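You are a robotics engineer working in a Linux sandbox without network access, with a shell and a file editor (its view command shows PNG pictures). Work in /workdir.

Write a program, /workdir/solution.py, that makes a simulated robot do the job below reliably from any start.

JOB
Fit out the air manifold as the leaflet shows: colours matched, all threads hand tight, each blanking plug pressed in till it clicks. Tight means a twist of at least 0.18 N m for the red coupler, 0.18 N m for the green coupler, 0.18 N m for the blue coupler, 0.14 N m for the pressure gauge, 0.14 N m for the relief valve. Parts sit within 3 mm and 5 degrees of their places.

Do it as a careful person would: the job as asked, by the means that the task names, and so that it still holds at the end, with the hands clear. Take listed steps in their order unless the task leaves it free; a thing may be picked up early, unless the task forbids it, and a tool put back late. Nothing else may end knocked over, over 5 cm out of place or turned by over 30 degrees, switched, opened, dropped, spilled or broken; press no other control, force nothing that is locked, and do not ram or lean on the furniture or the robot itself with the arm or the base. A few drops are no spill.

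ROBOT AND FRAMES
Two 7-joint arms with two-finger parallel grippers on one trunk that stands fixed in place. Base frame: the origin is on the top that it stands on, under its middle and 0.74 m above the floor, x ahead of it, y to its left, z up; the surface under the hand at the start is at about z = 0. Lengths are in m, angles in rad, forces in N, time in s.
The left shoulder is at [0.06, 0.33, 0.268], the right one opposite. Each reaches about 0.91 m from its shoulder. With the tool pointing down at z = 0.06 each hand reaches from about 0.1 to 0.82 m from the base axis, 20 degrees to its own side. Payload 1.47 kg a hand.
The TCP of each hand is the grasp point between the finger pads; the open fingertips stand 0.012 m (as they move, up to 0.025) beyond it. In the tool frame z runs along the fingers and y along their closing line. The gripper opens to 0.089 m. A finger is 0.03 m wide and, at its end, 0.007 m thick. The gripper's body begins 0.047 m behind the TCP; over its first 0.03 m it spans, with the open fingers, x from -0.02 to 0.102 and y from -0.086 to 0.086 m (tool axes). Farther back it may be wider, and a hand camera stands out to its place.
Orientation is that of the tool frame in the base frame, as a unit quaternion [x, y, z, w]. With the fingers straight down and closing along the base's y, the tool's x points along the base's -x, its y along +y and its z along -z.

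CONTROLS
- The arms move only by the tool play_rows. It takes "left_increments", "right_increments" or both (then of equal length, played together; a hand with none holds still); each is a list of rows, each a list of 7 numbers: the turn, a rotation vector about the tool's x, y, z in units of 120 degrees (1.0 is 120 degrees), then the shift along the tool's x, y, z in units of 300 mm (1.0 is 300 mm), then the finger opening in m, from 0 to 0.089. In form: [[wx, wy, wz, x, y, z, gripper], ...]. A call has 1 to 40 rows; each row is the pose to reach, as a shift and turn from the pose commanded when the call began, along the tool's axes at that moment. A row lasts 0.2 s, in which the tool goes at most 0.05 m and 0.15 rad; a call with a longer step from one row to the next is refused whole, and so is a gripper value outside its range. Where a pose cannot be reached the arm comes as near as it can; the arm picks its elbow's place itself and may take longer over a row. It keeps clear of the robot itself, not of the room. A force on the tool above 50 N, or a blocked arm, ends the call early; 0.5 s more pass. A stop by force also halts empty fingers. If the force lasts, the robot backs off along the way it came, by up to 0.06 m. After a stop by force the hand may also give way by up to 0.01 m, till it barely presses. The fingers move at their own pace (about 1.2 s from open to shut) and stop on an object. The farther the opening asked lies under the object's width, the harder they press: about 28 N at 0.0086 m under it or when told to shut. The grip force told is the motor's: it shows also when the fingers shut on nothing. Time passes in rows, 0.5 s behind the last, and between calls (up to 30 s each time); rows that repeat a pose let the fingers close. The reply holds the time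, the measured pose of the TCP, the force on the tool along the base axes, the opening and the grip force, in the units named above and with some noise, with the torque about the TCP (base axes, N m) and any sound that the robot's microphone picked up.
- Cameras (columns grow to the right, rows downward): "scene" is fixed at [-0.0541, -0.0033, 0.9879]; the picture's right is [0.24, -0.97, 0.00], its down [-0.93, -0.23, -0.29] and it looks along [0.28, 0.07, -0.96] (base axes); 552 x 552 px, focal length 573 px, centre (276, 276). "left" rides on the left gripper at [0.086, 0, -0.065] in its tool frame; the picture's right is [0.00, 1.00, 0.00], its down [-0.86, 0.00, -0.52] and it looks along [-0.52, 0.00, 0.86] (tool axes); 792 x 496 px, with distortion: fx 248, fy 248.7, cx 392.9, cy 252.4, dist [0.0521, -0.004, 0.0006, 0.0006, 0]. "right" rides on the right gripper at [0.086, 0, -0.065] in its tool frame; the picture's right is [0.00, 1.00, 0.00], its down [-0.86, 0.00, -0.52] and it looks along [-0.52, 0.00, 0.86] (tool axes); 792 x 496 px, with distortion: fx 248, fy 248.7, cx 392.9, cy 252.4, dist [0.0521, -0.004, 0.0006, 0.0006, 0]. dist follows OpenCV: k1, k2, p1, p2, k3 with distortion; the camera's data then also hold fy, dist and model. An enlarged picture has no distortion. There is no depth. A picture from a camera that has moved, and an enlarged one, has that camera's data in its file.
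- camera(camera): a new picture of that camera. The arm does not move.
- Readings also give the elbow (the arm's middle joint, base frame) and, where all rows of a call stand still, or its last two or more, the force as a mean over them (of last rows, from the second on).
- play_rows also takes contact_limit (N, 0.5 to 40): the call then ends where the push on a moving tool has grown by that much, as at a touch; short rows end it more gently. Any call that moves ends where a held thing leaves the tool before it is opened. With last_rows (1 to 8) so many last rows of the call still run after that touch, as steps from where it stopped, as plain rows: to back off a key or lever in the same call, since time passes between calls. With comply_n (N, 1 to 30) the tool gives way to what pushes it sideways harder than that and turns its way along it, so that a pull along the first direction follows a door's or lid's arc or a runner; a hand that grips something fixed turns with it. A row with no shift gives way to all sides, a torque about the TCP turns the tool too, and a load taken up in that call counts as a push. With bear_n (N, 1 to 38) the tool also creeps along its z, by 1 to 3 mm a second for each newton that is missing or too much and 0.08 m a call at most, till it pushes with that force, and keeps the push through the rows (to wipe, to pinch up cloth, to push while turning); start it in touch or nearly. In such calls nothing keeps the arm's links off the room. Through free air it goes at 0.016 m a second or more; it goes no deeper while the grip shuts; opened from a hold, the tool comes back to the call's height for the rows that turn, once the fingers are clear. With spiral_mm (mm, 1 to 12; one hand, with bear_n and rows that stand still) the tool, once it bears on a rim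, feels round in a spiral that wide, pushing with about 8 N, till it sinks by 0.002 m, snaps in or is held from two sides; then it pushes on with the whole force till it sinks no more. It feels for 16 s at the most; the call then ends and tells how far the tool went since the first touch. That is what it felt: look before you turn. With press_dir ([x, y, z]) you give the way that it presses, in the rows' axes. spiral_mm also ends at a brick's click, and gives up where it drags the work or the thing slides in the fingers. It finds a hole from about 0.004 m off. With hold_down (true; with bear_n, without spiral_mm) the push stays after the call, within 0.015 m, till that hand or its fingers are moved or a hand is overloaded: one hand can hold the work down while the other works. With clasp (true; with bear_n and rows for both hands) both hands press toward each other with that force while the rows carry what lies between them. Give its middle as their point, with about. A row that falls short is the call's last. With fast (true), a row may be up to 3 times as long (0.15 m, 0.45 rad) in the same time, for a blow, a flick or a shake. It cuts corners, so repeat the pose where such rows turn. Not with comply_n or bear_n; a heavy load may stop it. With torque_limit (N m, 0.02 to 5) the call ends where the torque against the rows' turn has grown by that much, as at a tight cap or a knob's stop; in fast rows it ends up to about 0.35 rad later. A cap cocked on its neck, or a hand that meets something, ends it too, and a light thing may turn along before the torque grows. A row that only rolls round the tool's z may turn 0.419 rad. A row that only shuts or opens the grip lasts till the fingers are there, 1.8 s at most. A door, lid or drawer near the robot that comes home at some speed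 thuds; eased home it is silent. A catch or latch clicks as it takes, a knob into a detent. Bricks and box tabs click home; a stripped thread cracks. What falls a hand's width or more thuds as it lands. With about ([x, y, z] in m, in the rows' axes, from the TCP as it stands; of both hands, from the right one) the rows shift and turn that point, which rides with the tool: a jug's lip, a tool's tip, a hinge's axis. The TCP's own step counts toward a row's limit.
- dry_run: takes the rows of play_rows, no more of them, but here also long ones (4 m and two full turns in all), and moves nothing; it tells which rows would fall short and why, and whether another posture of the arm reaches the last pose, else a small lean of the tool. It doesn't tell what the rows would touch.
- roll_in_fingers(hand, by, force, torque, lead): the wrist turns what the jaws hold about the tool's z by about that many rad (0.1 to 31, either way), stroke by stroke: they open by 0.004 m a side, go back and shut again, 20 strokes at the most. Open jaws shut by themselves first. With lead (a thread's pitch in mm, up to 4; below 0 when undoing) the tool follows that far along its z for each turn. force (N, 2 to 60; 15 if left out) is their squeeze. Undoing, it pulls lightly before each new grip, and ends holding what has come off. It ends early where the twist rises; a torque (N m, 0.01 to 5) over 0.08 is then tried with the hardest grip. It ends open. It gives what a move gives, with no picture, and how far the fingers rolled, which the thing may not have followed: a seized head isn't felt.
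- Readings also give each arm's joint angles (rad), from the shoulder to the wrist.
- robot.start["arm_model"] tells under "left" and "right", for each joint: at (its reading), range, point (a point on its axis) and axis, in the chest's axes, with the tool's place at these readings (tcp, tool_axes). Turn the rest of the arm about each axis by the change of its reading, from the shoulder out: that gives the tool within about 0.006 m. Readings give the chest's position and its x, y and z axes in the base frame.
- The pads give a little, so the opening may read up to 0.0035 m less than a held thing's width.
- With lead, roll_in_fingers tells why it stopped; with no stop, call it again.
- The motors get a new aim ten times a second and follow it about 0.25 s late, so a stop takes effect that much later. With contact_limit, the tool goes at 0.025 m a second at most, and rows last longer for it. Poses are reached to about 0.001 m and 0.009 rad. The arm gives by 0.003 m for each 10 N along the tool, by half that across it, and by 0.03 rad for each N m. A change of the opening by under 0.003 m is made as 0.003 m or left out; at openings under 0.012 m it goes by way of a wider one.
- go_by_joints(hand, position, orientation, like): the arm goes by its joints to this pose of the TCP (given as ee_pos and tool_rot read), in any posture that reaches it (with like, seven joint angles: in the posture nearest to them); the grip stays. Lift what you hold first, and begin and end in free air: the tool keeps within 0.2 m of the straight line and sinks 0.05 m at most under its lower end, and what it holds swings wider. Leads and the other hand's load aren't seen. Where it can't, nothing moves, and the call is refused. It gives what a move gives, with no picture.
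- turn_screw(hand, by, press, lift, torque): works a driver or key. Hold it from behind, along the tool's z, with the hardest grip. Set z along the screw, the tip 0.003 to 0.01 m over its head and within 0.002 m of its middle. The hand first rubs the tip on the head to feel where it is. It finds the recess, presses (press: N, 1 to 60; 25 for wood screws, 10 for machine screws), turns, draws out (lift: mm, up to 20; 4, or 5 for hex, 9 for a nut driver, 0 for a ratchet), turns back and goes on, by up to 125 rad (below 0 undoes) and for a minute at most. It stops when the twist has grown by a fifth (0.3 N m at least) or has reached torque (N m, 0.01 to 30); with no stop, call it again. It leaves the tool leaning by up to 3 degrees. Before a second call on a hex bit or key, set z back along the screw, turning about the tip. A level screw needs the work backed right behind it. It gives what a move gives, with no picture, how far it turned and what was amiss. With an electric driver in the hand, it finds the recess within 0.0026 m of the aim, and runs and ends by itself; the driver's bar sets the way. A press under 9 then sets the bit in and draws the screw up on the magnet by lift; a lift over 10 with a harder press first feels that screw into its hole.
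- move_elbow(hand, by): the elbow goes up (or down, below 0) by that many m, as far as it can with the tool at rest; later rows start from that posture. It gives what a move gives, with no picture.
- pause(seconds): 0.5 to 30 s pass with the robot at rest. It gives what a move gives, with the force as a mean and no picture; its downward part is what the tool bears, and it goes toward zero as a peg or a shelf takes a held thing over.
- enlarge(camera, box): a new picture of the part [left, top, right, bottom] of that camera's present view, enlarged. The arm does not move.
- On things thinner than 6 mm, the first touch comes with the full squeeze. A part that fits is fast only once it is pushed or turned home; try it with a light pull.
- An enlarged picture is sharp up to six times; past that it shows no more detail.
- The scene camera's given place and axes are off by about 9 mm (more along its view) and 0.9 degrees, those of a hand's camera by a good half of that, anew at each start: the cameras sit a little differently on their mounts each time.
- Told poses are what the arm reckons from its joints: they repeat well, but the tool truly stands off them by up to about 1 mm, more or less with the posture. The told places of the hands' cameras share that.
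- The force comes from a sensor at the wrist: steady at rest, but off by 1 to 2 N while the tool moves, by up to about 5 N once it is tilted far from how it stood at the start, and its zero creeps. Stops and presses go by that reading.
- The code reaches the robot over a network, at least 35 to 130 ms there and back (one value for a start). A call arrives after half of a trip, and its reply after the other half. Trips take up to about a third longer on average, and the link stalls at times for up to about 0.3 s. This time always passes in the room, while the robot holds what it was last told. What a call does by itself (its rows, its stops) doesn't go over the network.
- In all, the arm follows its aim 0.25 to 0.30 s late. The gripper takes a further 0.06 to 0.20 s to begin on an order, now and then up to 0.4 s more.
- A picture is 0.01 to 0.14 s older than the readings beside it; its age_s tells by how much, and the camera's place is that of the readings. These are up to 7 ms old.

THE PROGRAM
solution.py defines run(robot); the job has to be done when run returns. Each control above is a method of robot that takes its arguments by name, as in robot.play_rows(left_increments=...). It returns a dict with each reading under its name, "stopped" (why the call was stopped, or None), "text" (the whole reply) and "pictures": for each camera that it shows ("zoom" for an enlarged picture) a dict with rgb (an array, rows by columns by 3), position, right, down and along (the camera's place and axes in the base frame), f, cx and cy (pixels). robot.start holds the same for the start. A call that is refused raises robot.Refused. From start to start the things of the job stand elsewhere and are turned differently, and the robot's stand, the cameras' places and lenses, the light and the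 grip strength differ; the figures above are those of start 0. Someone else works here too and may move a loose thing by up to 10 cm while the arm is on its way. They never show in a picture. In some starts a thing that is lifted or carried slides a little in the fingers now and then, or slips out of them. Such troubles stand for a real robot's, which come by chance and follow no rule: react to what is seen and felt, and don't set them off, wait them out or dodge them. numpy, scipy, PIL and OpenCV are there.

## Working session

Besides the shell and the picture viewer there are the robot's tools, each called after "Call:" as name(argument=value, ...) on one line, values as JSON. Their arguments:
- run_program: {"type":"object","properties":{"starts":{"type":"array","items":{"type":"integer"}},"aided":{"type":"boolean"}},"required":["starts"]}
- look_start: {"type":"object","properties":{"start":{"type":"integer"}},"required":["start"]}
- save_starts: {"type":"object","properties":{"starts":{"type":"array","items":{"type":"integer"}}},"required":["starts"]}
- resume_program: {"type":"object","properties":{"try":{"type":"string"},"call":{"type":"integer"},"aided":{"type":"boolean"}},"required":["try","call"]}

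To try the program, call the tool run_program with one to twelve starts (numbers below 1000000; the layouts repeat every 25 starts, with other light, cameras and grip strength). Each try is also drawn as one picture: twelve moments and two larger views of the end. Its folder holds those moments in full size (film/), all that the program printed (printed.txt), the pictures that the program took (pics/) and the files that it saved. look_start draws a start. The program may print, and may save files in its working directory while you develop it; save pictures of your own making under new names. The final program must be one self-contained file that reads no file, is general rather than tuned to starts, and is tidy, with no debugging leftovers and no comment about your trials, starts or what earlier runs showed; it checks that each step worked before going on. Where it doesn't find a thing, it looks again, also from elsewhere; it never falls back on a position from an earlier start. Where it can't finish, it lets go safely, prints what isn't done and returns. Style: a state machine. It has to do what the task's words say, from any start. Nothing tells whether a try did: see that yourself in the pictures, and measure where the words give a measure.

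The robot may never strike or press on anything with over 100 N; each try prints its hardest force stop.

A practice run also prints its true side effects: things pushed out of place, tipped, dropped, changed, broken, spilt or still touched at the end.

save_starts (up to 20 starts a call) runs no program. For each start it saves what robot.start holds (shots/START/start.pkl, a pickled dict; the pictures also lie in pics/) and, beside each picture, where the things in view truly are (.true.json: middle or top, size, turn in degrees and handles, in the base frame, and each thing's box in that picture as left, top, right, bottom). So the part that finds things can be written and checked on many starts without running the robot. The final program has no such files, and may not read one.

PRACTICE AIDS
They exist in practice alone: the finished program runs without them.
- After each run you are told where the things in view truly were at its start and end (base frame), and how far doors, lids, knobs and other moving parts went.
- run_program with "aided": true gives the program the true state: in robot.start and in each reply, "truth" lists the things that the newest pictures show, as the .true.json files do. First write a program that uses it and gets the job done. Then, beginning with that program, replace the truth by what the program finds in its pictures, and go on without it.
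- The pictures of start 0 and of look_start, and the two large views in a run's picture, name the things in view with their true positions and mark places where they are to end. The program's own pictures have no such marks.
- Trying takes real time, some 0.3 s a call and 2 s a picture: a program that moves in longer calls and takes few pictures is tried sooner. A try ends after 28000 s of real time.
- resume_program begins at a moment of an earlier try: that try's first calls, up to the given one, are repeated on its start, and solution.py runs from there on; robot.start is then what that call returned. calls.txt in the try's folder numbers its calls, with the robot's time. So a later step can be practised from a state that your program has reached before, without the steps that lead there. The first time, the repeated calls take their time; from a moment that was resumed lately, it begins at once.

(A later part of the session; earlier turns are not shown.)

View /workdir/v/a.png

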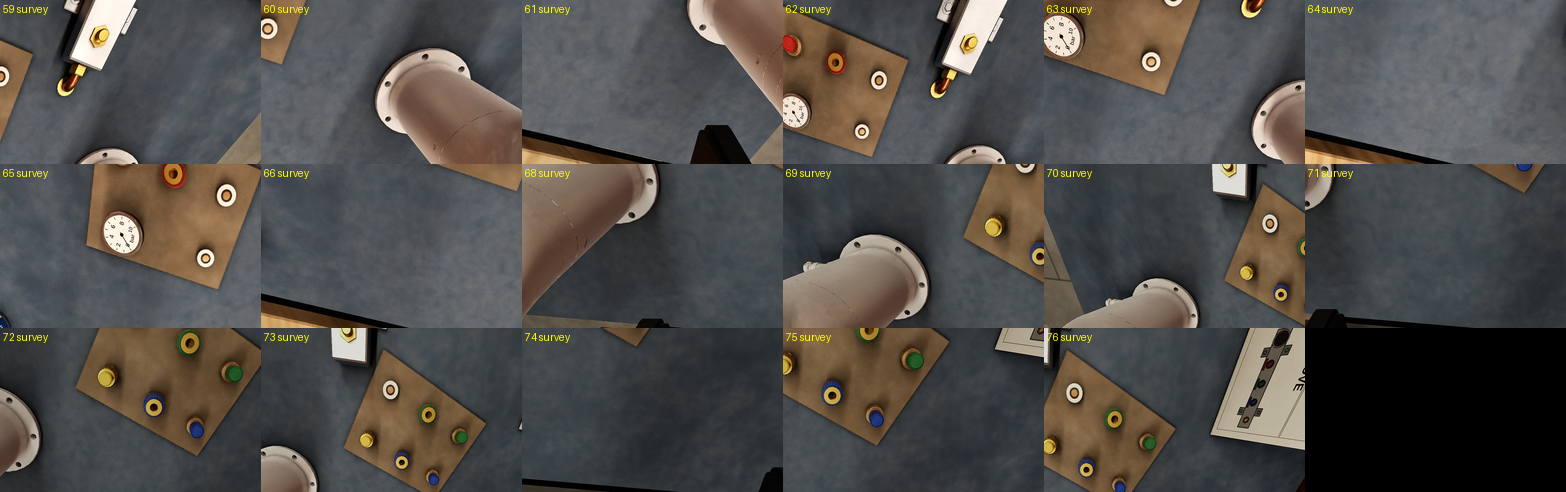

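```bash
cd /workdir && wc -l src/*.py && cat src/00_head.py src/10_kin.py src/20_view.py src/25_rims.py
```

```text
   46 src/00_head.py
   87 src/10_kin.py
   50 src/20_view.py
   67 src/25_rims.py
  204 src/30_find.py
  194 src/40_plan.py
  151 src/50_arm.py
   20 src/55_calib.py
  323 src/60_job.py
 1142 total
"""Fits out the air manifold in the leaflet's order: rings, couplers, gauge, relief valve, plugs."""
from dataclasses import dataclass
from enum import Enum, auto
from itertools import product

import cv2
import numpy as np
from scipy.ndimage import gaussian_filter1d
from scipy.optimize import least_squares
from scipy.spatial.transform import Rotation

UP = np.array([0.0, 0.0, 1.0])
SIDES = ("left", "right")


class Setback(Exception):
    """A step did not work; the state machine looks again and decides how to go on."""


def norm(v):
    return np.linalg.norm(v, axis=-1)


def unit(v):
    return np.asarray(v, float) / norm(v)[..., None]


def heading(angle):
    return np.stack([np.cos(angle), np.sin(angle), 0 * angle], -1)


def azimuth(v):
    return np.arctan2(v[..., 1], v[..., 0])


def wrap(angle):
    return (angle + np.pi) % (2 * np.pi) - np.pi


def at_height(point, z):
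    return np.array([point[0], point[1], z], float)


def tool_down(yaw, lean=0.0):
    """Tool axes with the fingers down and the camera toward yaw; a positive lean raises the camera."""
    return Rotation.from_euler("ZY", [yaw, -lean]).as_matrix() @ np.diag([1.0, -1.0, -1.0])


# ---------------------------------------------------------------- the robot's shape

FOLDED = np.array([0, 0, 0, np.pi, 0, 0, 0.0])
# Balls that cover the right arm when folded: link, x, y, z from its foot, radius.
ARM_BALLS = np.array([
    [0, 0, 0, -.01, .063], [0, 0, 0, .04, .047], [0, 0, 0, .065, .047], [0, 0, 0, .09, .047],
    [0, 0, 0, .115, .047], [0, 0, 0, .14, .047], [1, 0, 0, .165, .043], [1, 0, 0, .19, .043],
    [1, 0, 0, .215, .041], [1, 0, 0, .24, .041], [1, 0, 0, .267, .058], [1, 0, .04, .267, .047],
    [2, 0, .08, .267, .05], [2, 0, .08, .32, .05], [2, 0, .04, .37, .05], [2, 0, 0, .37, .052],
    [2, 0, 0, .42, .048], [3, 0, 0, .47, .047], [3, .02, 0, .52, .047], [3, .052, 0, .56, .055],
    [4, .052, -.07, .56, .052], [4, .09, -.07, .51, .043], [4, .13, -.04, .47, .045],
    [4, .13, 0, .47, .048], [4, .13, 0, .41, .04], [5, .13, 0, .36, .04], [5, .13, -.035, .315, .03],
    [5, .13, -.065, .27, .03], [5, .13, -.05, .218, .045], [6, .13, .02, .218, .045],
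    [6, .206, 0, .218, .039], [6, .206, 0, .185, .033], [6, .206, 0, .16, .033]])
# Balls that cover the right hand: x, y, z in the tool frame, radius, share of the opening added to y.
HAND_BALLS = np.array([
    [0, 0, -.16, .037, 0], [-.035, -.008, -.144, .012, 0], [-.032, .008, -.086, .025, 0],
    [0, .012, -.125, .03, 0], [0, -.012, -.125, .03, 0], [0, .02, -.09, .029, 0],
    [0, -.02, -.09, .029, 0], [0, .02, -.068, .026, 0], [0, -.02, -.068, .026, 0],
    [.055, 0, -.095, .012, 0], [.086, 0, -.067, .021, 0], [0, .022, -.05, .022, .5],
    [0, -.022, -.05, .022, -.5], [0, .008, -.015, .015, .5], [0, -.008, -.015, .015, -.5],
    [0, .002, .009, .01, .5], [0, -.002, .009, .01, -.5]])
FINGER_BALLS = 4
# Balls that cover the camera mast between the arms: x, y, z, radius.
MAST_BALLS = np.array(
    [[0, 0, .02, .05], [0, 0, .06, .04]]
    + [[x, y, .102, .014] for x in (.058, .035, .01, -.02, -.05, -.08) for y in (-.015, .015)]
    + [[-.18 * h, 0, .115 + h, .022] for h in np.arange(0, .7, .035)])


class Chain:
    """Kinematics of one arm; every method takes a batch of joint vectors."""

    def __init__(self, start, side):
        model, chest = start["arm_model"][side], np.array(start["chest position"])
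        self.zero, self.limits = np.array(model["at"]), np.array(model["range"])
        self.points, self.axes = np.array(model["point"]) + chest, unit(model["axis"])
        self.tcp = np.array(model["tcp"]) + chest
        self.tool = Rotation.from_matrix(np.array(model["tool_axes"]).T).as_matrix()
        self.foot = at_height(self.points[0], 0)
        self.mirror = np.array([1, -1 if side == "left" else 1, 1])
        links = ARM_BALLS[:, 0].astype(int)
        turns, shifts = self.frames(FOLDED)
        centres = ARM_BALLS[:, 1:4] * self.mirror + self.foot
        self.ball_places = np.einsum("kji,kj->ki", turns[0, links], centres - shifts[0, links])
        self.links = np.r_[links, np.full(len(HAND_BALLS), 7)]
        self.radii = np.r_[ARM_BALLS[:, 4], HAND_BALLS[:, 3]]

    def frames(self, joints):
        joints = np.atleast_2d(joints)
        turns, shifts = [np.tile(np.eye(3), (len(joints), 1, 1))], [np.zeros((len(joints), 3))]
        for axis, point, angle in zip(self.axes, self.points, (joints - self.zero).T):
            turn = Rotation.from_rotvec(np.outer(angle, axis)).as_matrix()
            shifts.append(shifts[-1] + np.einsum("nij,nj->ni", turns[-1], point - turn @ point))
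            turns.append(turns[-1] @ turn)
        return np.stack(turns, 1), np.stack(shifts, 1)

    def pose(self, joints):
        turns, shifts = self.frames(joints)
        return turns[:, 7] @ self.tcp + shifts[:, 7], turns[:, 7] @ self.tool

    def balls(self, joints, opening):
        turns, shifts = self.frames(joints)
        links = self.links[:len(ARM_BALLS)]
        arm = np.einsum("nkij,kj->nki", turns[:, links], self.ball_places) + shifts[:, links]
        hand = (HAND_BALLS[:, :3] + np.outer(HAND_BALLS[:, 4], [0, opening, 0])) * self.mirror
        hand = hand @ self.tool.T + self.tcp
        return np.concatenate([arm, np.einsum("nij,kj->nki", turns[:, 7], hand) + shifts[:, 7:]], 1)

    def solve(self, position, axes, joints, rounds=30):
        """Moves the joints by least change to the tool pose; returns them and which got there."""
        joints = np.array(np.atleast_2d(joints), float)
        for _ in range(rounds):
            turns, shifts = self.frames(joints)
            tcp = turns[:, 7] @ self.tcp + shifts[:, 7]
            twist = Rotation.from_matrix(axes @ (turns[:, 7] @ self.tool).transpose(0, 2, 1))
            error = np.concatenate([position - tcp, 0.3 * twist.as_rotvec()], 1)
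            spin = np.einsum("nkij,kj->nki", turns[:, :7], self.axes)
            pivot = np.einsum("nkij,kj->nki", turns[:, :7], self.points) + shifts[:, :7]
            jac = np.concatenate([np.cross(spin, tcp[:, None] - pivot), 0.3 * spin], 2)
            gram = jac.transpose(0, 2, 1) @ jac + 1e-4 * np.eye(6)
            step = (jac @ np.linalg.solve(gram, error[..., None]))[..., 0]
            joints += step * np.minimum(1, 0.4 / (np.abs(step).max(1, keepdims=True) + 1e-9))
            joints[:, :6] = np.clip(joints[:, :6], *(self.limits[:6] + [0.02, -0.02]).T)
        return joints, norm(error) < 5e-4


# ---------------------------------------------------------------- pictures

class View:
    """One picture with its camera; mount is the camera's shift and turn from its told place."""

    def __init__(self, picture, mount=np.zeros(6)):
        self.rgb = np.asarray(picture["rgb"])
        axes = np.column_stack([picture["right"], picture["down"], picture["along"]])
        self.told = np.array(picture["position"], float), Rotation.from_matrix(axes).as_matrix()
        self.focus = np.array([picture["f"], picture.get("fy", picture["f"])])
        self.centre = np.array([picture["cx"], picture["cy"]]) - 0.5
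        self.dist = np.array(picture.get("dist", np.zeros(5)), float)
        self.size = np.array(self.rgb.shape[1::-1])
        self.set_mount(mount)

    def set_mount(self, mount):
        position, axes = self.told
        self.position = position + axes @ mount[:3]
        self.axes = axes @ Rotation.from_rotvec(mount[3:]).as_matrix()

    def project(self, points):
        local = (np.asarray(points, float) - self.position) @ self.axes
        depth = np.maximum(local[..., 2], 0.35 * norm(local))
        x, y = local[..., 0] / depth, local[..., 1] / depth
        k1, k2, p1, p2, k3 = self.dist
        r2 = x * x + y * y
        gain = 1 + r2 * (k1 + r2 * (k2 + r2 * k3))
        bent = np.stack([x * gain + 2 * p1 * x * y + p2 * (r2 + 2 * x * x),
                         y * gain + p1 * (r2 + 2 * y * y) + 2 * p2 * x * y], -1)
        return np.where(local[..., 2:] >= depth[..., None], bent * self.focus + self.centre, -1e3)

    def sees(self, points, margin=0):
        pixels = self.project(points)
        return np.all((pixels >= margin) & (pixels <= self.size - 1 - margin), axis=-1)

    def rays(self, pixels):
        flat = (np.asarray(pixels, float).reshape(-1, 1, 2) - self.centre) / self.focus
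        flat = cv2.undistortPoints(flat, np.eye(3), self.dist).reshape(np.shape(pixels))
        return unit(np.concatenate([flat, np.ones(flat.shape[:-1] + (1,))], -1) @ self.axes.T)

    def on_plane(self, pixels, z):
        rays = self.rays(pixels)
        return self.position + rays * (z - self.position[2]) / np.minimum(rays[..., 2:], -1e-3)

    def sample(self, points, image=None):
        """Colours at points of the room, given as a two-dimensional array of points."""
        pixels = self.project(points).astype(np.float32)
        return cv2.remap(self.rgb if image is None else image, pixels, None, cv2.INTER_LINEAR)


def level_grid(middle, reach, step):
    """Points of a level square round the middle; columns run along x, rows along y."""
    offsets = np.arange(-int(reach / step), int(reach / step) + 1) * step
    x, y = np.meshgrid(offsets, offsets)
    return middle + np.stack([x, y, 0 * x], -1)


def edge_field(patch):
    """Each pixel's edge as a complex number: twice its direction, and its strength from 0 to 1."""
    patch = cv2.GaussianBlur(np.sqrt(patch.astype(np.float32)), (0, 0), 1.2)
    across, down = (cv2.Sobel(patch, cv2.CV_32F, *order, scale=1 / 8) for order in ((1, 0), (0, 1)))
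    edges = ((across + 1j * down) ** 2).sum(-1)
    return edges / (np.abs(edges) + 0.12 ** 2)


def rim_scores(view, rims, near, reach, step):
    """How well level circles (radius, depth under the top, share seen) fit round each point."""
    seen = []
    for radius, depth, share in rims:
        scale = (view.position[2] - near[2]) / (view.position[2] - near[2] + depth)
        facing = azimuth(view.position - near)
        angles = facing + share * np.linspace(-np.pi, np.pi, int(720 * share), endpoint=False)
        places = (view.position - near) * (1 - scale) + radius * scale * heading(angles)
        seen.append((places[:, :2] / step, angles))
    places, angles = (np.concatenate(parts) for parts in zip(*seen))
    half = int(np.abs(places).max()) + 2
    kernel = np.zeros((2 * half + 1,) * 2, complex)
    np.add.at(kernel, tuple(np.round(places + half).astype(int).T[::-1]), np.exp(2j * angles) / len(angles))
    grid = level_grid(near, reach + half * step, step)
    edges = edge_field(view.sample(grid)) * view.sees(grid, margin=4)
    scores = sum(cv2.filter2D(np.float32(part(edges)), -1, np.float32(part(kernel))) for part in (np.real, np.imag))
    return scores[half:-half, half:-half], grid[half:-half, half:-half]


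def fit_rim(view, middle, radius, band):
    """Fits a level circle to the edge within band of the given one: middle, radius, share that fits."""
    angles = np.linspace(0, 2 * np.pi, 96, endpoint=False)
    spokes = heading(angles)
    for width in (band, 0.6 * band):
        offsets = np.linspace(-2 * width, 2 * width, 81)
        colours = np.sqrt(view.sample(middle + spokes[:, None] * (radius + offsets)[:, None]).astype(float))
        slope = norm(gaussian_filter1d(gaussian_filter1d(colours, 0.7, 0, mode="wrap"), 3, 1, order=1))
        slope *= np.exp(-0.5 * (offsets / width) ** 2)
        found, weights = offsets[slope.argmax(1)], np.minimum(1, slope.max(1) / np.median(slope.max(1) + 1e-9))
        design = np.c_[spokes[:, :2], np.ones(len(spokes))]
        misfit = np.zeros(len(found))
        for _ in range(8):
            trust = weights / np.hypot(1, misfit / (0.2 * band))
            change = np.linalg.lstsq(design * trust[:, None], found * trust, rcond=None)[0]
            misfit = found - design @ change
        middle, radius = middle + np.r_[change[:2], 0], radius + change[2]
    return middle, radius, np.mean(np.abs(misfit) < 0.3 * band)


def find_rims(view, rims, near, reach, least=0.55):
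    """The middle of the top that shows these circles, within reach of a point at its height, or None."""
    if view is None:
        return None
    radius = rims[0][0]
    step = max(0.00015, 0.6 * norm(view.position - near) / view.focus[0], radius / 70)
    scores, grid = rim_scores(view, rims, near, reach, step)
    best = np.unravel_index(scores.argmax(), scores.shape)
    if scores[best] < least:
        return None
    return fit_rim(view, grid[best], radius, max(0.0005, 2.5 * step))[0]
```

```bash
cd /workdir && cat src/30_find.py src/40_plan.py
```

```text
# ---------------------------------------------------------------- the things of the job

COLOURS = ("red", "green", "blue")
HUES = {"red": (0, 13, 0.45), "green": (132, 40, 0.25), "blue": (228, 20, 0.42), "yellow": (50, 13, 0.4)}
BOARD_TOP, MANIFOLD_TOP, COLLAR_TOP = 0.005, 0.042, 0.046
TAG_OFFSET = 0.0165
PORTS = {"gauge": 0.135, "red": 0.062, "green": 0.0, "blue": -0.062, "valve": -0.125}
STUD_TOPS = {"gauge": 0.055, "red": 0.059, "green": 0.059, "blue": 0.059, "valve": 0.055}
STUD_RIMS = ((0.0053, 0, 1), (0.0062, 0.001, 0.4))
THREAD_PITCH_MM = 1.337


@dataclass(frozen=True)
class Kind:
    """A sort of part. Heights are those of its top; rims are the circles that its top shows."""
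    name: str
    rims: tuple
    length: float
    width: float
    heights: tuple
    beyond: float
    seated: float
    fitted: float
    twist: float = 0.0


RING = Kind("sealing ring", ((0.0068, 0, 1), (0.0119, 0, 1)), length=0.004, width=0.024,
            heights=(0.017, 0.009, 0.004), beyond=0.0185, seated=0.050, fitted=0.050)
COUPLER = Kind("coupler", ((0.0103, 0, 1), (0.0042, 0.001, 1)), length=0.046, width=0.027,
               heights=(0.051, 0.046), beyond=-0.008, seated=0.1005, fitted=0.096, twist=0.28)
GAUGE = Kind("pressure gauge", ((0.0214, 0, 1), (0.0248, 0, 1)), length=0.038, width=0.050,
             heights=(0.043, 0.038), beyond=0.001, seated=0.0885, fitted=0.084, twist=0.23)
VALVE = Kind("relief valve", ((0.008, 0.001, 1), (0.0066, 0, 1)), length=0.048, width=0.024,
             heights=(0.053, 0.048), beyond=-0.010, seated=0.0985, fitted=0.094, twist=0.23)
PLUG = Kind("blanking plug", ((0.0086, 0.0015, 1), (0.0068, 0, 1)), length=0.039, width=0.018,
            heights=(0.046,), beyond=0.006, seated=0.1215, fitted=0.120)
KINDS = (GAUGE, COUPLER, VALVE, RING, PLUG)


@dataclass(eq=False)
class Part:
    kind: Kind
    colour: str
    top: np.ndarray


@dataclass(eq=False)
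class Step:
    """One part to be fitted to one port."""
    kind: Kind
    port: str
    done: bool = False
    setbacks: int = 0

    @property
    def colour(self):
        return self.port if self.kind in (COUPLER, PLUG) else None

    def __str__(self):
        return f"{self.kind.name} on the {self.port} port"


@dataclass
class Manifold:
    """Where the manifold lies: its middle stud at table height, and the way to its inlet."""
    middle: np.ndarray
    along: np.ndarray

    @property
    def back(self):
        return np.cross(self.along, UP)

    def stud(self, port):
        return at_height(self.middle + PORTS[port] * self.along, STUD_TOPS[port])

    def covers(self, point):
        offset = point - self.middle
        return -0.155 < offset @ self.along < 0.205 and abs(offset @ self.back) < 0.025


class Bench:
    """What is known of the things on the table."""

    def __init__(self):
        self.manifold = None
        self.loose = []
        self.port_tops = dict(STUD_TOPS)

    def note(self, part):
        """Enters a part that was seen, in place of its earlier sighting and of what stood there."""
        def is_outdated(old):
            same = (old.kind, old.colour) == (part.kind, part.colour) and part.kind is not RING
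            return same or norm((old.top - part.top)[:2]) < 0.018
        self.loose = [old for old in self.loose if not is_outdated(old)] + [part]

    def forget(self, part):
        self.loose = [other for other in self.loose if other is not part]

    def parts_for(self, step):
        return [part for part in self.loose if (part.kind, part.colour) == (step.kind, step.colour)]

    def depth(self, points):
        """How far points lie behind the manifold, toward the leaflet and the wall."""
        if self.manifold is None:
            return points[..., 0] - 0.2
        return (points - self.manifold.middle) @ self.manifold.back

    def room_to_wall(self, points):
        return 0.44 - self.depth(points)

    def room_to_leaflet(self, points):
        """Distance from the strip along the wall in which the leaflet leans and tall things stand."""
        return np.maximum((0.14 + 0.73 * points[..., 2] - self.depth(points)) / 1.24, points[..., 2] - 0.29)

    def obstacles(self, skip=None):
        """Balls that cover the manifold and the parts, without those that stand at skip."""
        if self.manifold is None:
            return np.zeros((0, 4))
        balls = [[*(self.manifold.middle + along * self.manifold.along)[:2], 0.019, 0.022]
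                 for along in np.arange(-0.13, 0.2, 0.015)]
        posts = [(self.manifold.stud(port), top, 0.025 if port == "gauge" and top > 0.07 else 0.013)
                 for port, top in self.port_tops.items()]
        posts += [(part.top, part.top[2], part.kind.width / 2) for part in self.loose]
        for place, top, radius in posts:
            if skip is None or norm((place - skip)[:2]) > 0.018:
                balls += [[*place[:2], z, radius] for z in np.arange(top - 0.6 * radius, -radius, -radius)]
        return np.array(balls)


# ---------------------------------------------------------------- finding things

def hue_of(rgb):
    return cv2.cvtColor(np.float32(rgb) / 255, cv2.COLOR_RGB2HSV)


def colour_mask(rgb, colour):
    hsv = hue_of(cv2.GaussianBlur(rgb, (0, 0), 0.7))
    hue, spread, strength = HUES[colour]
    return (np.abs((hsv[..., 0] - hue + 180) % 360 - 180) < spread) & (hsv[..., 1] > strength) & (hsv[..., 2] > 0.1)


def blobs(view, mask, z):
    """Middle and area of each patch of the mask, as if it lay level at this height."""
    count, labels, stats, middles = cv2.connectedComponentsWithStats(mask.astype(np.uint8))
    found = []
    for k in range(1, count):
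        if stats[k, cv2.CC_STAT_AREA] >= 6:
            middle, right, below = view.on_plane(middles[k] + [[0, 0], [1, 0], [0, 1]], z)
            found.append((middle, stats[k, cv2.CC_STAT_AREA] * norm(np.cross(right - middle, below - middle))))
    return found


def find_manifold(view):
    """Looks for the red, green and blue tags in a row; gives the manifold or None."""
    tags = [[middle for middle, area in blobs(view, colour_mask(view.rgb, colour), MANIFOLD_TOP)
             if 1.2e-4 < area < 1.2e-3 and norm(middle) < 0.8] for colour in COLOURS]
    best, least = None, 0.014
    for red, green in product(*tags[:2]):
        if abs(norm(red - green) - PORTS["red"]) > 0.01:
            continue
        for blue in tags[2]:
            misfit = norm(red + blue - 2 * green) + abs(norm(red - blue) - 2 * PORTS["red"])
            along = unit(red - blue)
            if misfit < least and along[1] > 0:
                middle = (red + green + blue) / 3 + TAG_OFFSET * np.cross(along, UP)
                best, least = Manifold(at_height(middle, 0), along), misfit
    return best


def band_colours(view, middle, inner, outer):
    """The picture's colours in a level band between two circles."""
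    spokes = heading(np.linspace(0, 2 * np.pi, 48, endpoint=False))
    return view.sample(middle + spokes[:, None] * np.linspace(inner, outer, 6)[:, None])


def identify(view, kind, top):
    """The part whose top was outlined here, or None if the colours are not those of its kind."""
    if kind in (COUPLER, PLUG):
        band = band_colours(view, *((top - 0.004 * UP, 0.0112, 0.0128) if kind is COUPLER else (top, 0.001, 0.006)))
        shares = {colour: colour_mask(band, colour).mean() for colour in COLOURS}
        colour = max(shares, key=shares.get)
        return Part(kind, colour, top) if shares[colour] > (0.45 if kind is COUPLER else 0.9) else None
    if kind is VALVE:
        fits = colour_mask(band_colours(view, top, 0.001, 0.006), "yellow").mean() > 0.9
    else:
        band = hue_of(band_colours(view, top, *((0.008, 0.011) if kind is RING else (0.005, 0.02))))
        fits = np.median(band[..., 1]) < 0.3 and np.median(band[..., 2]) > 0.25
    return Part(kind, None, top) if fits else None


def find_parts(view, middle, reach):
    """The upright parts in a square of the table."""
    found = []
    for kind in KINDS:
        step = 0.0008 if kind is GAUGE else 0.0004
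        scores, grid = rim_scores(view, kind.rims, at_height(middle, kind.heights[0]), reach, step)
        peaks = (scores == cv2.dilate(scores, np.ones((25, 25)))) & (scores > (0.45 if kind is PLUG else 0.6))
        for top in grid[peaks][np.argsort(-scores[peaks])]:
            if all(norm((top - other.top)[:2]) > other.kind.width / 2 + 0.008 for other in found):
                part = identify(view, kind, top)
                found += [part] if part else []
    return found


# ---------------------------------------------------------------- postures and routes

TRAVEL_HEIGHT, LOOKOUT_HEIGHT = 0.195, 0.34
SELF_GAP = 0.023
LEANS = (0.0, -0.13, -0.24)
ALL_YAWS = np.arange(-np.pi, np.pi, np.pi / 15)


def ball_gaps(centres, radii, others, other_radii):
    """For each posture, the least gap between its balls and the other balls."""
    others = np.broadcast_to(others, centres.shape[:1] + others.shape[-2:])
    squares = ((centres ** 2).sum(-1)[:, :, None] + (others ** 2).sum(-1)[:, None]
               - 2 * centres @ others.transpose(0, 2, 1))
    return (np.sqrt(np.maximum(squares, 0)) - radii[:, None] - other_radii).min((1, 2))


def is_flipped(joints):
    """Close to its own foot an arm only reaches down with the wrist turned over."""
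    return np.abs(joints[..., 4]) > np.pi / 2


@dataclass
class Station:
    """A way to bring one hand down to a point: the tool's turn, and its places and postures from the top down."""
    side: str
    cost: float
    yaw: float
    lean: float
    places: np.ndarray
    postures: np.ndarray

    @property
    def axes(self):
        return tool_down(self.yaw, self.lean)

    @property
    def flipped(self):
        return bool(is_flipped(self.postures[0]))


class Planner:
    """Chooses postures and routes that keep clear of the robot itself and of what was seen."""

    def __init__(self, chains, bench):
        self.chains, self.bench = chains, bench

    def gaps(self, side, joints, opening, skip=None):
        """How much room each posture has to spare, the other arm's moving links aside."""
        chain = self.chains[side]
        other = self.chains[SIDES[side == "left"]]
        balls, radii, links = chain.balls(joints, opening), chain.radii, chain.links
        moving, outer, inner = links >= 2, links >= 5, links <= 2
        column = ARM_BALLS[(ARM_BALLS[:, 0] <= 1) & (ARM_BALLS[:, 2] == 0), 1:]
        fixed = np.vstack([MAST_BALLS, column + np.r_[other.foot, 0]])
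        low = balls[..., 2] - radii
        gaps = [ball_gaps(balls[:, outer], radii[outer], balls[:, inner], radii[inner]) - SELF_GAP,
                ball_gaps(balls[:, moving], radii[moving], fixed[:, :3], fixed[:, 3]) - SELF_GAP,
                low[:, (links >= 3) & (links < 7)].min(1) - 0.05,
                low[:, links == 7][:, :-FINGER_BALLS].min(1) - 0.008,
                (self.bench.room_to_wall(balls) - radii).min(1)]
        things = self.bench.obstacles(skip)
        if len(things):
            gaps.append(ball_gaps(balls[:, outer], radii[outer], things[:, :3], things[:, 3]) - 0.001)
        return np.min(gaps, axis=0)

    def room_to_leaflet(self, side, joints, opening):
        chain = self.chains[side]
        return (self.bench.room_to_leaflet(chain.balls(joints, opening)) - chain.radii).min(1)

    def slack(self, side, joints):
        limits = self.chains[side].limits
        return np.minimum(joints - limits[:, 0], limits[:, 1] - joints)

    def seeds(self, side, position):
        chain = self.chains[side]
        turn = chain.mirror[1] * azimuth(position - chain.foot)
        plain = [[turn + s, -0.5, -s, 2.5, -s / 2, 1.1, 0] for s in (0, -0.6, 0.6)]
        flipped = [[turn + s, -0.5, -0.8 * s, 2.7, 2.7, -0.9, 0] for s in (0.6, 1.0, 1.4)]
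        return np.array(plain + flipped)

    def postures(self, side, position, turns):
        """Postures for each of the tool's turns, and the index of the turn that each serves."""
        chain = self.chains[side]
        seeds = self.seeds(side, position)
        index = np.repeat(np.arange(len(turns)), len(seeds))
        joints, axes = np.tile(seeds, (len(turns), 1)), turns[index]
        rolled = np.einsum("nji,nj->ni", chain.pose(joints)[1], axes[:, :, 0])
        joints[:, 6] = chain.mirror[1] * azimuth(rolled)
        joints, solved = chain.solve(position, axes, joints)
        joints[:, 6] = wrap(joints[:, 6])
        solved &= ~is_flipped(joints) | ((joints[:, 4] > 0) & (joints[:, 5] < 0))
        solved &= is_flipped(joints) | (joints[:, 5] > 0)
        return joints[solved], index[solved]

    def clear_of_shoulders(self, point, room):
        """The point, moved out level until it lies that far from both shoulders and the mast."""
        for foot in [chain.foot for chain in self.chains.values()] + [np.zeros(3)]:
            away = at_height(point, 0) - foot
            point = point + unit(away) * max(0.0, room - norm(away))
        return point

    def stations(self, side, point, opening, now, lean=0.0, beyond=0.0, roll=0.0, yaws=ALL_YAWS):
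        """All ways to bring a spot that lies beyond the TCP down to the point, the best first."""
        chain = self.chains[side]
        turns = np.array([tool_down(yaw, lean) for yaw in yaws])
        top = self.clear_of_shoulders(at_height(point, max(point[2], TRAVEL_HEIGHT)), 0.165)
        joints, index = self.postures(side, top, turns)
        if not len(joints):
            return []
        goal = point - beyond * turns[index, :, 2]
        over = goal + np.clip(top[2] - goal[:, 2:], 0, 0.05) * UP
        places = np.stack([np.broadcast_to(top, goal.shape), (top + over) / 2, over, goal], 1)
        postures, fits = [joints], np.ones(len(joints), bool)
        for k in (1, 2, 3):
            joints, solved = chain.solve(places[:, k], turns[index], joints, rounds=8)
            postures.append(joints)
            fits &= solved
        postures += [joints + turn * np.eye(7)[6] for turn in (-roll, -roll / 2, roll / 2, roll) if turn]
        postures = np.stack(postures, 1)
        flat = postures.reshape(-1, 7)
        gaps = self.gaps(side, flat, opening, point).reshape(len(postures), -1).min(1)
        room = self.room_to_leaflet(side, flat, opening).reshape(len(postures), -1).min(1)
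        slack = self.slack(side, postures).min(1)
        fits &= (gaps > 0) & (slack.min(1) > 0.04)
        cost = (3 * np.maximum(0, 1 - gaps / 0.02) ** 2 + 25 * np.maximum(0, 0.02 - room)
                + 2 * (np.maximum(0, 1 - slack / [.4, .4, .4, .2, .2, .3, .5]) ** 2).sum(1)
                + 0.3 * np.abs(postures[:, 0, 2]) + 0.04 * np.abs(postures[:, 0] - now).sum(1)
                + 12 * abs(lean) + 3 * is_flipped(joints) + 3 * (is_flipped(joints) != is_flipped(now))
                + 4 * max(0, norm(at_height(point, 0) - chain.foot) - 0.45))
        return [Station(side, cost[k], yaws[index[k]], lean, places[k], postures[k])
                for k in np.argsort(cost) if fits[k]]

    def leg(self, start, goal):
        return np.linspace(start, goal, 2 + int(np.abs(goal - start).max() / 0.1))

    def route(self, side, start, goal, opening, other_balls, loaded=False):
        """Postures to pass on the way from start to goal, or None."""
        chain = self.chains[side]
        ends = np.array([start, goal])
        least_gap = min(0.004, self.gaps(side, ends, opening).min() - 0.002)
        least_room = min(0.02, self.room_to_leaflet(side, ends, opening).min() - 0.005)
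        least_apart = min(0.04, ball_gaps(chain.balls(ends, opening), chain.radii, *other_balls).min() - 0.002)
        positions, axes = chain.pose(ends)
        floor = min(positions[:, 2].min(), TRAVEL_HEIGHT) - 0.012
        upright = min(0.9, -axes[:, 2, 2].max() - 0.02) if loaded else -0.5

        def is_free(a, b):
            joints = self.leg(a, b)
            positions, axes = chain.pose(joints)
            return (positions[:, 2].min() > floor and -axes[:, 2, 2].max() > upright
                    and self.room_to_leaflet(side, joints, opening).min() >= least_room
                    and ball_gaps(chain.balls(joints, opening), chain.radii, *other_balls).min() >= least_apart
                    and self.gaps(side, joints, opening).min() >= least_gap)

        if is_free(start, goal):
            return [goal]
        vias = self.vias(side, {bool(flip) for flip in is_flipped(ends)})
        vias = np.vstack([np.c_[vias[:, :6], np.full(len(vias), roll)]
                          for roll in (start[6], ends[:, 6].mean(), goal[6])])
        vias = vias[(self.gaps(side, vias, opening) > 0.01) & (self.room_to_leaflet(side, vias, opening) > least_room)]
        out, back = norm(vias - start), norm(vias - goal)
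        leaves = [k for k in np.argsort(out)[:60] if is_free(start, vias[k])]
        arrives = [k for k in np.argsort(back)[:60] if is_free(vias[k], goal)]
        pairs = sorted(product(leaves, arrives),
                       key=lambda p: out[p[0]] + norm(vias[p[0]] - vias[p[1]]) + back[p[1]] + (p[0] != p[1]))
        for a, b in pairs[:400]:
            if a == b or is_free(vias[a], vias[b]):
                return [vias[a], goal] if a == b else [vias[a], vias[b], goal]
        return None

    def vias(self, side, flips):
        """Roomy postures all round the arm's foot, with the tool pointing down."""
        chain = self.chains[side]
        ring = []
        for flip, reach, height in product(sorted(flips), (0.22, 0.3), (0.22, 0.32, 0.4)):
            position = chain.foot + [reach, 0, height]
            seed = self.seeds(side, position)[3 * flip]
            joints, solved = chain.solve(position, tool_down(np.pi * flip), seed)
            ring += [joints[0] + turn * np.eye(7)[0] for turn in np.arange(-2.0, 2.01, 0.33) if solved[0]]
        ring = np.array(ring)
        return ring[self.slack(side, ring)[:, :6].min(1) > 0.03]

    def parking(self, side, now, opening, avoid):
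        """High postures that leave room for the balls to avoid, the best first."""
        chain = self.chains[side]
        vias = self.vias(side, {bool(is_flipped(now))})
        vias = np.vstack([np.c_[vias[:, :6], np.full(len(vias), roll)] for roll in (now[6], 0)])
        positions = chain.pose(vias)[0]
        vias = vias[(positions[:, 2] > 0.3) & (positions[:, 0] > chain.foot[0])]
        vias = vias[(self.gaps(side, vias, opening) > 0.01) & (self.room_to_leaflet(side, vias, opening) > 0.02)]
        apart = ball_gaps(chain.balls(vias, opening), chain.radii, *avoid)
        return vias[np.argsort(norm(vias - now) - 30 * np.minimum(apart, 0.14))]
```

```bash
cd /workdir && cat src/50_arm.py src/55_calib.py; cat dev/mk.sh dev/trace.py dev/wrap.py dev/lg.py dev/calls.py
```

```text
# ---------------------------------------------------------------- moving an arm

WIDE_OPEN = 0.089
FINGERTIP = 0.0247
ROW_TURN, ROW_SHIFT = np.radians(120), 0.3


class Arm:
    """One arm with its hand and camera; readings is shared by both arms."""

    def __init__(self, robot, side, readings):
        self.robot, self.side, self.readings = robot, side, readings
        self.chain = Chain(robot.start, side)
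        self.opening = min(WIDE_OPEN, round(self.width, 3))
        place, axes = View(robot.start["pictures"][side]).told
        tool = Rotation.from_quat(robot.start[side + "_tool_rot"]).as_matrix()
        self.camera_place, self.camera_axes = (place - robot.start[side + "_ee_pos"]) @ tool, tool.T @ axes
        self.mount = np.zeros(6)
        self.sounds = []
        self.aim = self.position, self.axes

    @property
    def position(self):
        return np.array(self.readings[self.side + "_ee_pos"])

    @property
    def axes(self):
        return Rotation.from_quat(self.readings[self.side + "_tool_rot"]).as_matrix()

    @property
    def joints(self):
        return np.array(self.readings[self.side + "_joint angles"])

    @property
    def width(self):
        return self.readings[self.side + "_grip_width"]

    def balls(self):
        return self.chain.balls(self.joints, self.opening)[0], self.chain.radii

    def command(self, name, **arguments):
        try:
            reply = getattr(self.robot, name)(**arguments)
        except self.robot.Refused as refusal:
            raise Setback(f"{name} was refused: {refusal}") from None
        self.sounds += [line for line in reply["text"].splitlines() if line.startswith("heard")]
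        self.readings.update({key: value for key, value in reply.items() if key.startswith(SIDES)})
        return reply

    def aim_here(self):
        """Rows start from the commanded pose; after a stop or a touch that is the tool's own."""
        self.aim = self.position, self.axes

    def play(self, rows, **limits):
        reply = self.command("play_rows", **{self.side + "_increments": rows}, **limits)
        here, frame = self.aim
        self.aim = (here + frame @ rows[-1][3:6] * ROW_SHIFT,
                    frame @ Rotation.from_rotvec(np.array(rows[-1][:3]) * ROW_TURN).as_matrix())
        if reply["stopped"] or "bear_n" in limits:
            self.aim_here()
        return reply

    def rows_along(self, points, axes=None, pace=0.03):
        """Rows that pass the points in turn; the tool takes its new axes on the first stretch."""
        here, frame = self.aim
        turn = np.zeros(3) if axes is None else Rotation.from_matrix(frame.T @ axes).as_rotvec()
        rows, shift, turned = [], np.zeros(3), np.zeros(3)
        for point in points:
            goal = (point - here) @ frame
            count = int(max(norm(goal - shift) / pace, norm(turn - turned) / 0.13)) + 1
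            for share in np.arange(1, count + 1) / count:
                rows.append([*((turned + share * (turn - turned)) / ROW_TURN).tolist(),
                             *((shift + share * (goal - shift)) / ROW_SHIFT).tolist(), float(self.opening)])
            shift, turned = goal, turn
        return rows

    def still(self, count=1):
        return [[0, 0, 0, 0, 0, 0, float(self.opening)]] * count

    def can_reach(self, points, axes=None):
        rows = self.rows_along(points, axes, pace=0.02)
        return "fall short" not in self.command("dry_run", **{self.side + "_increments": rows})["text"]

    def glide(self, *points, axes=None, pace=0.03, **limits):
        """Moves through free air and comes to rest; anything that stops the move is a setback."""
        for remaining in (points, points[-1:]):
            rows = self.rows_along(remaining, axes, pace)
            reply = self.play(rows + rows[-1:] * 2, **limits)
            if reply["stopped"]:
                raise Setback(f"the {self.side} hand was stopped: {reply['stopped']}")
            if norm(self.position - points[-1]) < 0.0015:
                return
            self.aim_here()
        if norm(self.position - points[-1]) > 0.004:
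            raise Setback(f"the {self.side} hand does not reach its goal")

    def feel_along(self, point, force, pace=0.002):
        """Moves slowly toward the point; tells whether it met this force on the way."""
        rows = self.rows_along([point], pace=max(pace, norm(point - self.aim[0]) / 36))
        return bool(self.play(rows + rows[-1:] * 2, contact_limit=force)["stopped"])

    def grip(self, opening):
        self.opening = opening
        return self.play(self.still())

    def swing(self, goal, stride=1.0):
        """Goes to a posture by the joints, in pieces short enough to keep to the planned line."""
        start = self.joints
        count = int(np.abs((goal - start) * [1, 1, 1, 1, 1, 1.4, 0.3]).max() / stride) + 1
        for joints in np.linspace(start, goal, count + 1)[1:]:
            (position,), (axes,) = self.chain.pose(joints)
            try:
                reply = self.command("go_by_joints", hand=self.side, position=position.tolist(), like=joints.tolist(),
                                     orientation=Rotation.from_matrix(axes).as_quat().tolist())
            except Setback:
                if stride < 0.2:
                    raise
                self.swing(joints, stride / 3)
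                continue
            self.aim = position, axes
            if reply["stopped"]:
                self.aim_here()
                raise Setback(f"the {self.side} arm was stopped on its way: {reply['stopped']}")

    def look(self):
        return View(self.command("camera", camera=self.side)["pictures"][self.side], self.mount)

    def expected_view(self):
        """The camera's present place and lens, without a new picture."""
        right, down, along = (self.axes @ self.camera_axes).T
        return View(dict(self.robot.start["pictures"][self.side], right=right, down=down, along=along,
                         position=self.position + self.axes @ self.camera_place), self.mount)

    def tool_in(self, view):
        """The tool's place and axes at the moment of a picture."""
        axes = view.told[1] @ self.camera_axes.T
        return view.told[0] - axes @ self.camera_place, axes

    def look_closely(self, point, radius):
        """An enlarged picture of the ball of this radius round the point, or None if out of view."""
        view = self.expected_view()
        if not view.sees(point, margin=12):
            return None
        reach = np.abs(view.project(point + radius * np.vstack([view.axes.T[:2], -view.axes.T[:2]]))
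                       - view.project(point)).max(0)
        half = view.size / 2 * np.clip((2 * reach / view.size).max(), 1 / 6, 0.5)
        middle = np.clip(view.project(point), half, view.size - half)
        box = np.round(np.r_[middle - half, middle + half]).astype(int).tolist()
        return View(self.command("enlarge", camera=self.side, box=box)["pictures"]["zoom"], self.mount)


def fit_mount(sightings, manifold):
    """Finds the camera's mount and the manifold's place from studs seen in many poses."""
    def manifold_at(values):
        return Manifold(at_height(values[6:8], 0), heading(values[8]))

    def misfits(values):
        errors = []
        for view, port, pixel in sightings:
            view.set_mount(values[:6])
            stud = manifold_at(values).stud(port)
            errors.append((view.on_plane(pixel, stud[2]) - stud)[:2])
        return np.array(errors)

    guess = np.r_[np.zeros(6), manifold.middle[:2], azimuth(manifold.along)]
    doubt = np.r_[[0.004] * 3, [0.006] * 3, 0.015, 0.015, 0.05]
    values = least_squares(lambda v: np.r_[misfits(v).ravel() / 0.0002, (v - guess) / doubt], guess,
                           loss="soft_l1", x_scale=doubt).x
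    return values[:6], manifold_at(values), np.median(norm(misfits(values)))
#!/bin/bash
# mk.sh [driver]: builds solution.py; with a driver, that replaces the job
cd /workdir
if [ "$1" = final ]; then cat src/*.py > solution.py; else cat src/*.py $@ dev/wrap.py > solution.py; fi
python3 -m py_compile solution.py

# ---- development tracing
def _traced(name):
    f = getattr(Job, name)
    def g(self, *a, **k):
        SPY.tag = f"{name} {self.step.port + ' ' + self.step.kind.name if self.step else ''}"; t = time.process_time(); n = SPY.n
        if name == 'grasp': print(f'[{n}] {self.step}: {self.pick.side} flip={self.pick.flipped} lean={self.pick.lean} cost={self.pick.cost:.1f}+{self.place.cost:.1f}')
        r = f(self, *a, **k)
        if name == 'survey':
            print('found', len(self.bench.loose))
            for p in self.bench.loose:
                ts = [t for t in SPY.truth or [] if p.kind.name in t['name'] and (p.colour or '') in t['name']]
                e = min([norm((np.array(t['centre']) - p.top)[:2]) for t in ts], default=0)
                if e > 0.003: print('   off', p.kind.name, p.colour, p.top, e)
        return r
    setattr(Job, name, g)
for _s in State:
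    if hasattr(Job, _s.name.lower()): _traced(_s.name.lower())


# ---- development logging
import pickle, time, traceback, sys
np.set_printoptions(precision=4, suppress=True, linewidth=200)
class Spy:
    def __init__(s, robot):
        s.r = robot; s.start = robot.start; s.Refused = robot.Refused; s.log = []; s.n = 0; s.tag = ''; s.clock = 0; s.truth = robot.start.get('truth')
    def __getattr__(s, name):
        def call(**kw):
            try: r = getattr(s.r, name)(**kw)
            except s.Refused as e:
                s.log.append(dict(n=s.n, name=name, kw=kw, refused=str(e), tag=s.tag)); raise
            s.n += 1; s.clock = r.get('clock', s.clock)
            d = {k: v for k, v in r.items() if k != 'pictures'}
            d['pictures'] = {c: {a: b for a, b in p.items() if a != 'rgb'} for c, p in r['pictures'].items()}
            s.log.append(dict(n=s.n, name=name, kw=kw, reply=d, tag=s.tag))
            return r
        return call
    def save(s): pickle.dump(s.log, open('log.pkl', 'wb'))
def short(r): return ' | '.join(l for l in r['text'].split('\n') if not l.startswith(('left_','right_','chest','clock')))
_run = run
def run(robot):
    global SPY
    SPY = Spy(robot)
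    try: _run(SPY)
    except Exception: traceback.print_exc(file=sys.stdout)
    finally: SPY.save()
import pickle,sys,glob,numpy as np,json,os
from PIL import Image,ImageDraw
from sheet import sheet
def src():
    import types
    m=types.ModuleType('sol'); sys.modules['sol']=m
    code=''.join(open(f).read() for f in sorted(glob.glob('/workdir/src/*.py')))
    exec(compile(code,'sol','exec'),m.__dict__); return m
def load(run):
    if not run.startswith('/'): run='/workdir/runs/'+run
    log=pickle.load(open(run+'/log.pkl','rb'))
    files=[f for f in sorted(glob.glob(run+'/pics/*.png'),key=lambda f:int(os.path.basename(f).split('_')[0])) if not os.path.basename(f).startswith('000')]
    ps=[p for e in log for p in e.get('reply',{}).get('pictures',{}).values()]
    files=files[len(files)-len(ps):]
    assert len(ps)==len(files),(len(ps),len(files))
    for p,f in zip(ps,files): p['file']=f
    return log
def pic(e):
    c,p=next(iter(e['reply']['pictures'].items())); p=dict(p); p['rgb']=np.array(Image.open(p['file']).convert('RGB')); return p
def haspic(e): return bool(e.get('reply',{}).get('pictures'))
def show(es,cols,scale=1,out='/workdir/v/a.png',crop=None):
    ims=[]
    for e in es:
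        im=Image.fromarray(pic(e)['rgb'])
        if crop: im=im.crop(crop)
        if scale!=1: im=im.resize((int(im.width*scale),int(im.height*scale)),Image.LANCZOS)
        ImageDraw.Draw(im).text((3,3),f"{e['n']} {e['tag']}",fill=(255,255,0)); ims.append(im)
    sheet(ims,cols,out)
from lg import *
import re
from scipy.spatial.transform import Rotation as R
np.set_printoptions(precision=1,suppress=True,linewidth=250)
log=load(sys.argv[1]); pat=sys.argv[2]; 
def short(r): return ' | '.join(l for l in r['text'].split('\n') if not l.startswith(('left','right','chest','clock')) or 'went' in l)
for e in log:
    if (re.fullmatch(r'\d+-\d+',pat) and int(pat.split('-')[0])<=e['n']<=int(pat.split('-')[1])) or re.search(pat,e['tag']):
        kw=e['kw']; r=e.get('reply')
        if e['name'] in('enlarge','camera'):
            if len(sys.argv)>3: print(e['n'],e['name'],e['tag'])
            continue
        side=kw.get('hand') or ('left' if 'left_increments' in kw else 'right')
        k={a:b for a,b in kw.items() if a not in('hand','left_increments','right_increments','orientation','like','position','press_dir')}
        rows=kw.get(side+'_increments')
        print(e['n'],e['tag'][:12],side[0],e['name'][:6],k or '',(len(rows),np.array(rows[-1][3:6])*300,rows[-1][6]) if rows and 0 else (f'{len(rows)}r {np.array(rows[-1][3:6])*300}' if rows else ''),end=' ')
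        if r is None: print('REFUSED',e['refused']); continue
        if side+'_ee_pos' in r: print('->',np.array(r[side+'_ee_pos'])*1e3,'F',np.array(r[side+'_force']),'w',round(r[side+'_grip_width']*1e3,1),'t',r['clock'],short(r).replace('the force on the tool changed by as much as was asked','CONTACT').split('; the commanded')[0][:170])
        else: print(short(r)[:150])
```

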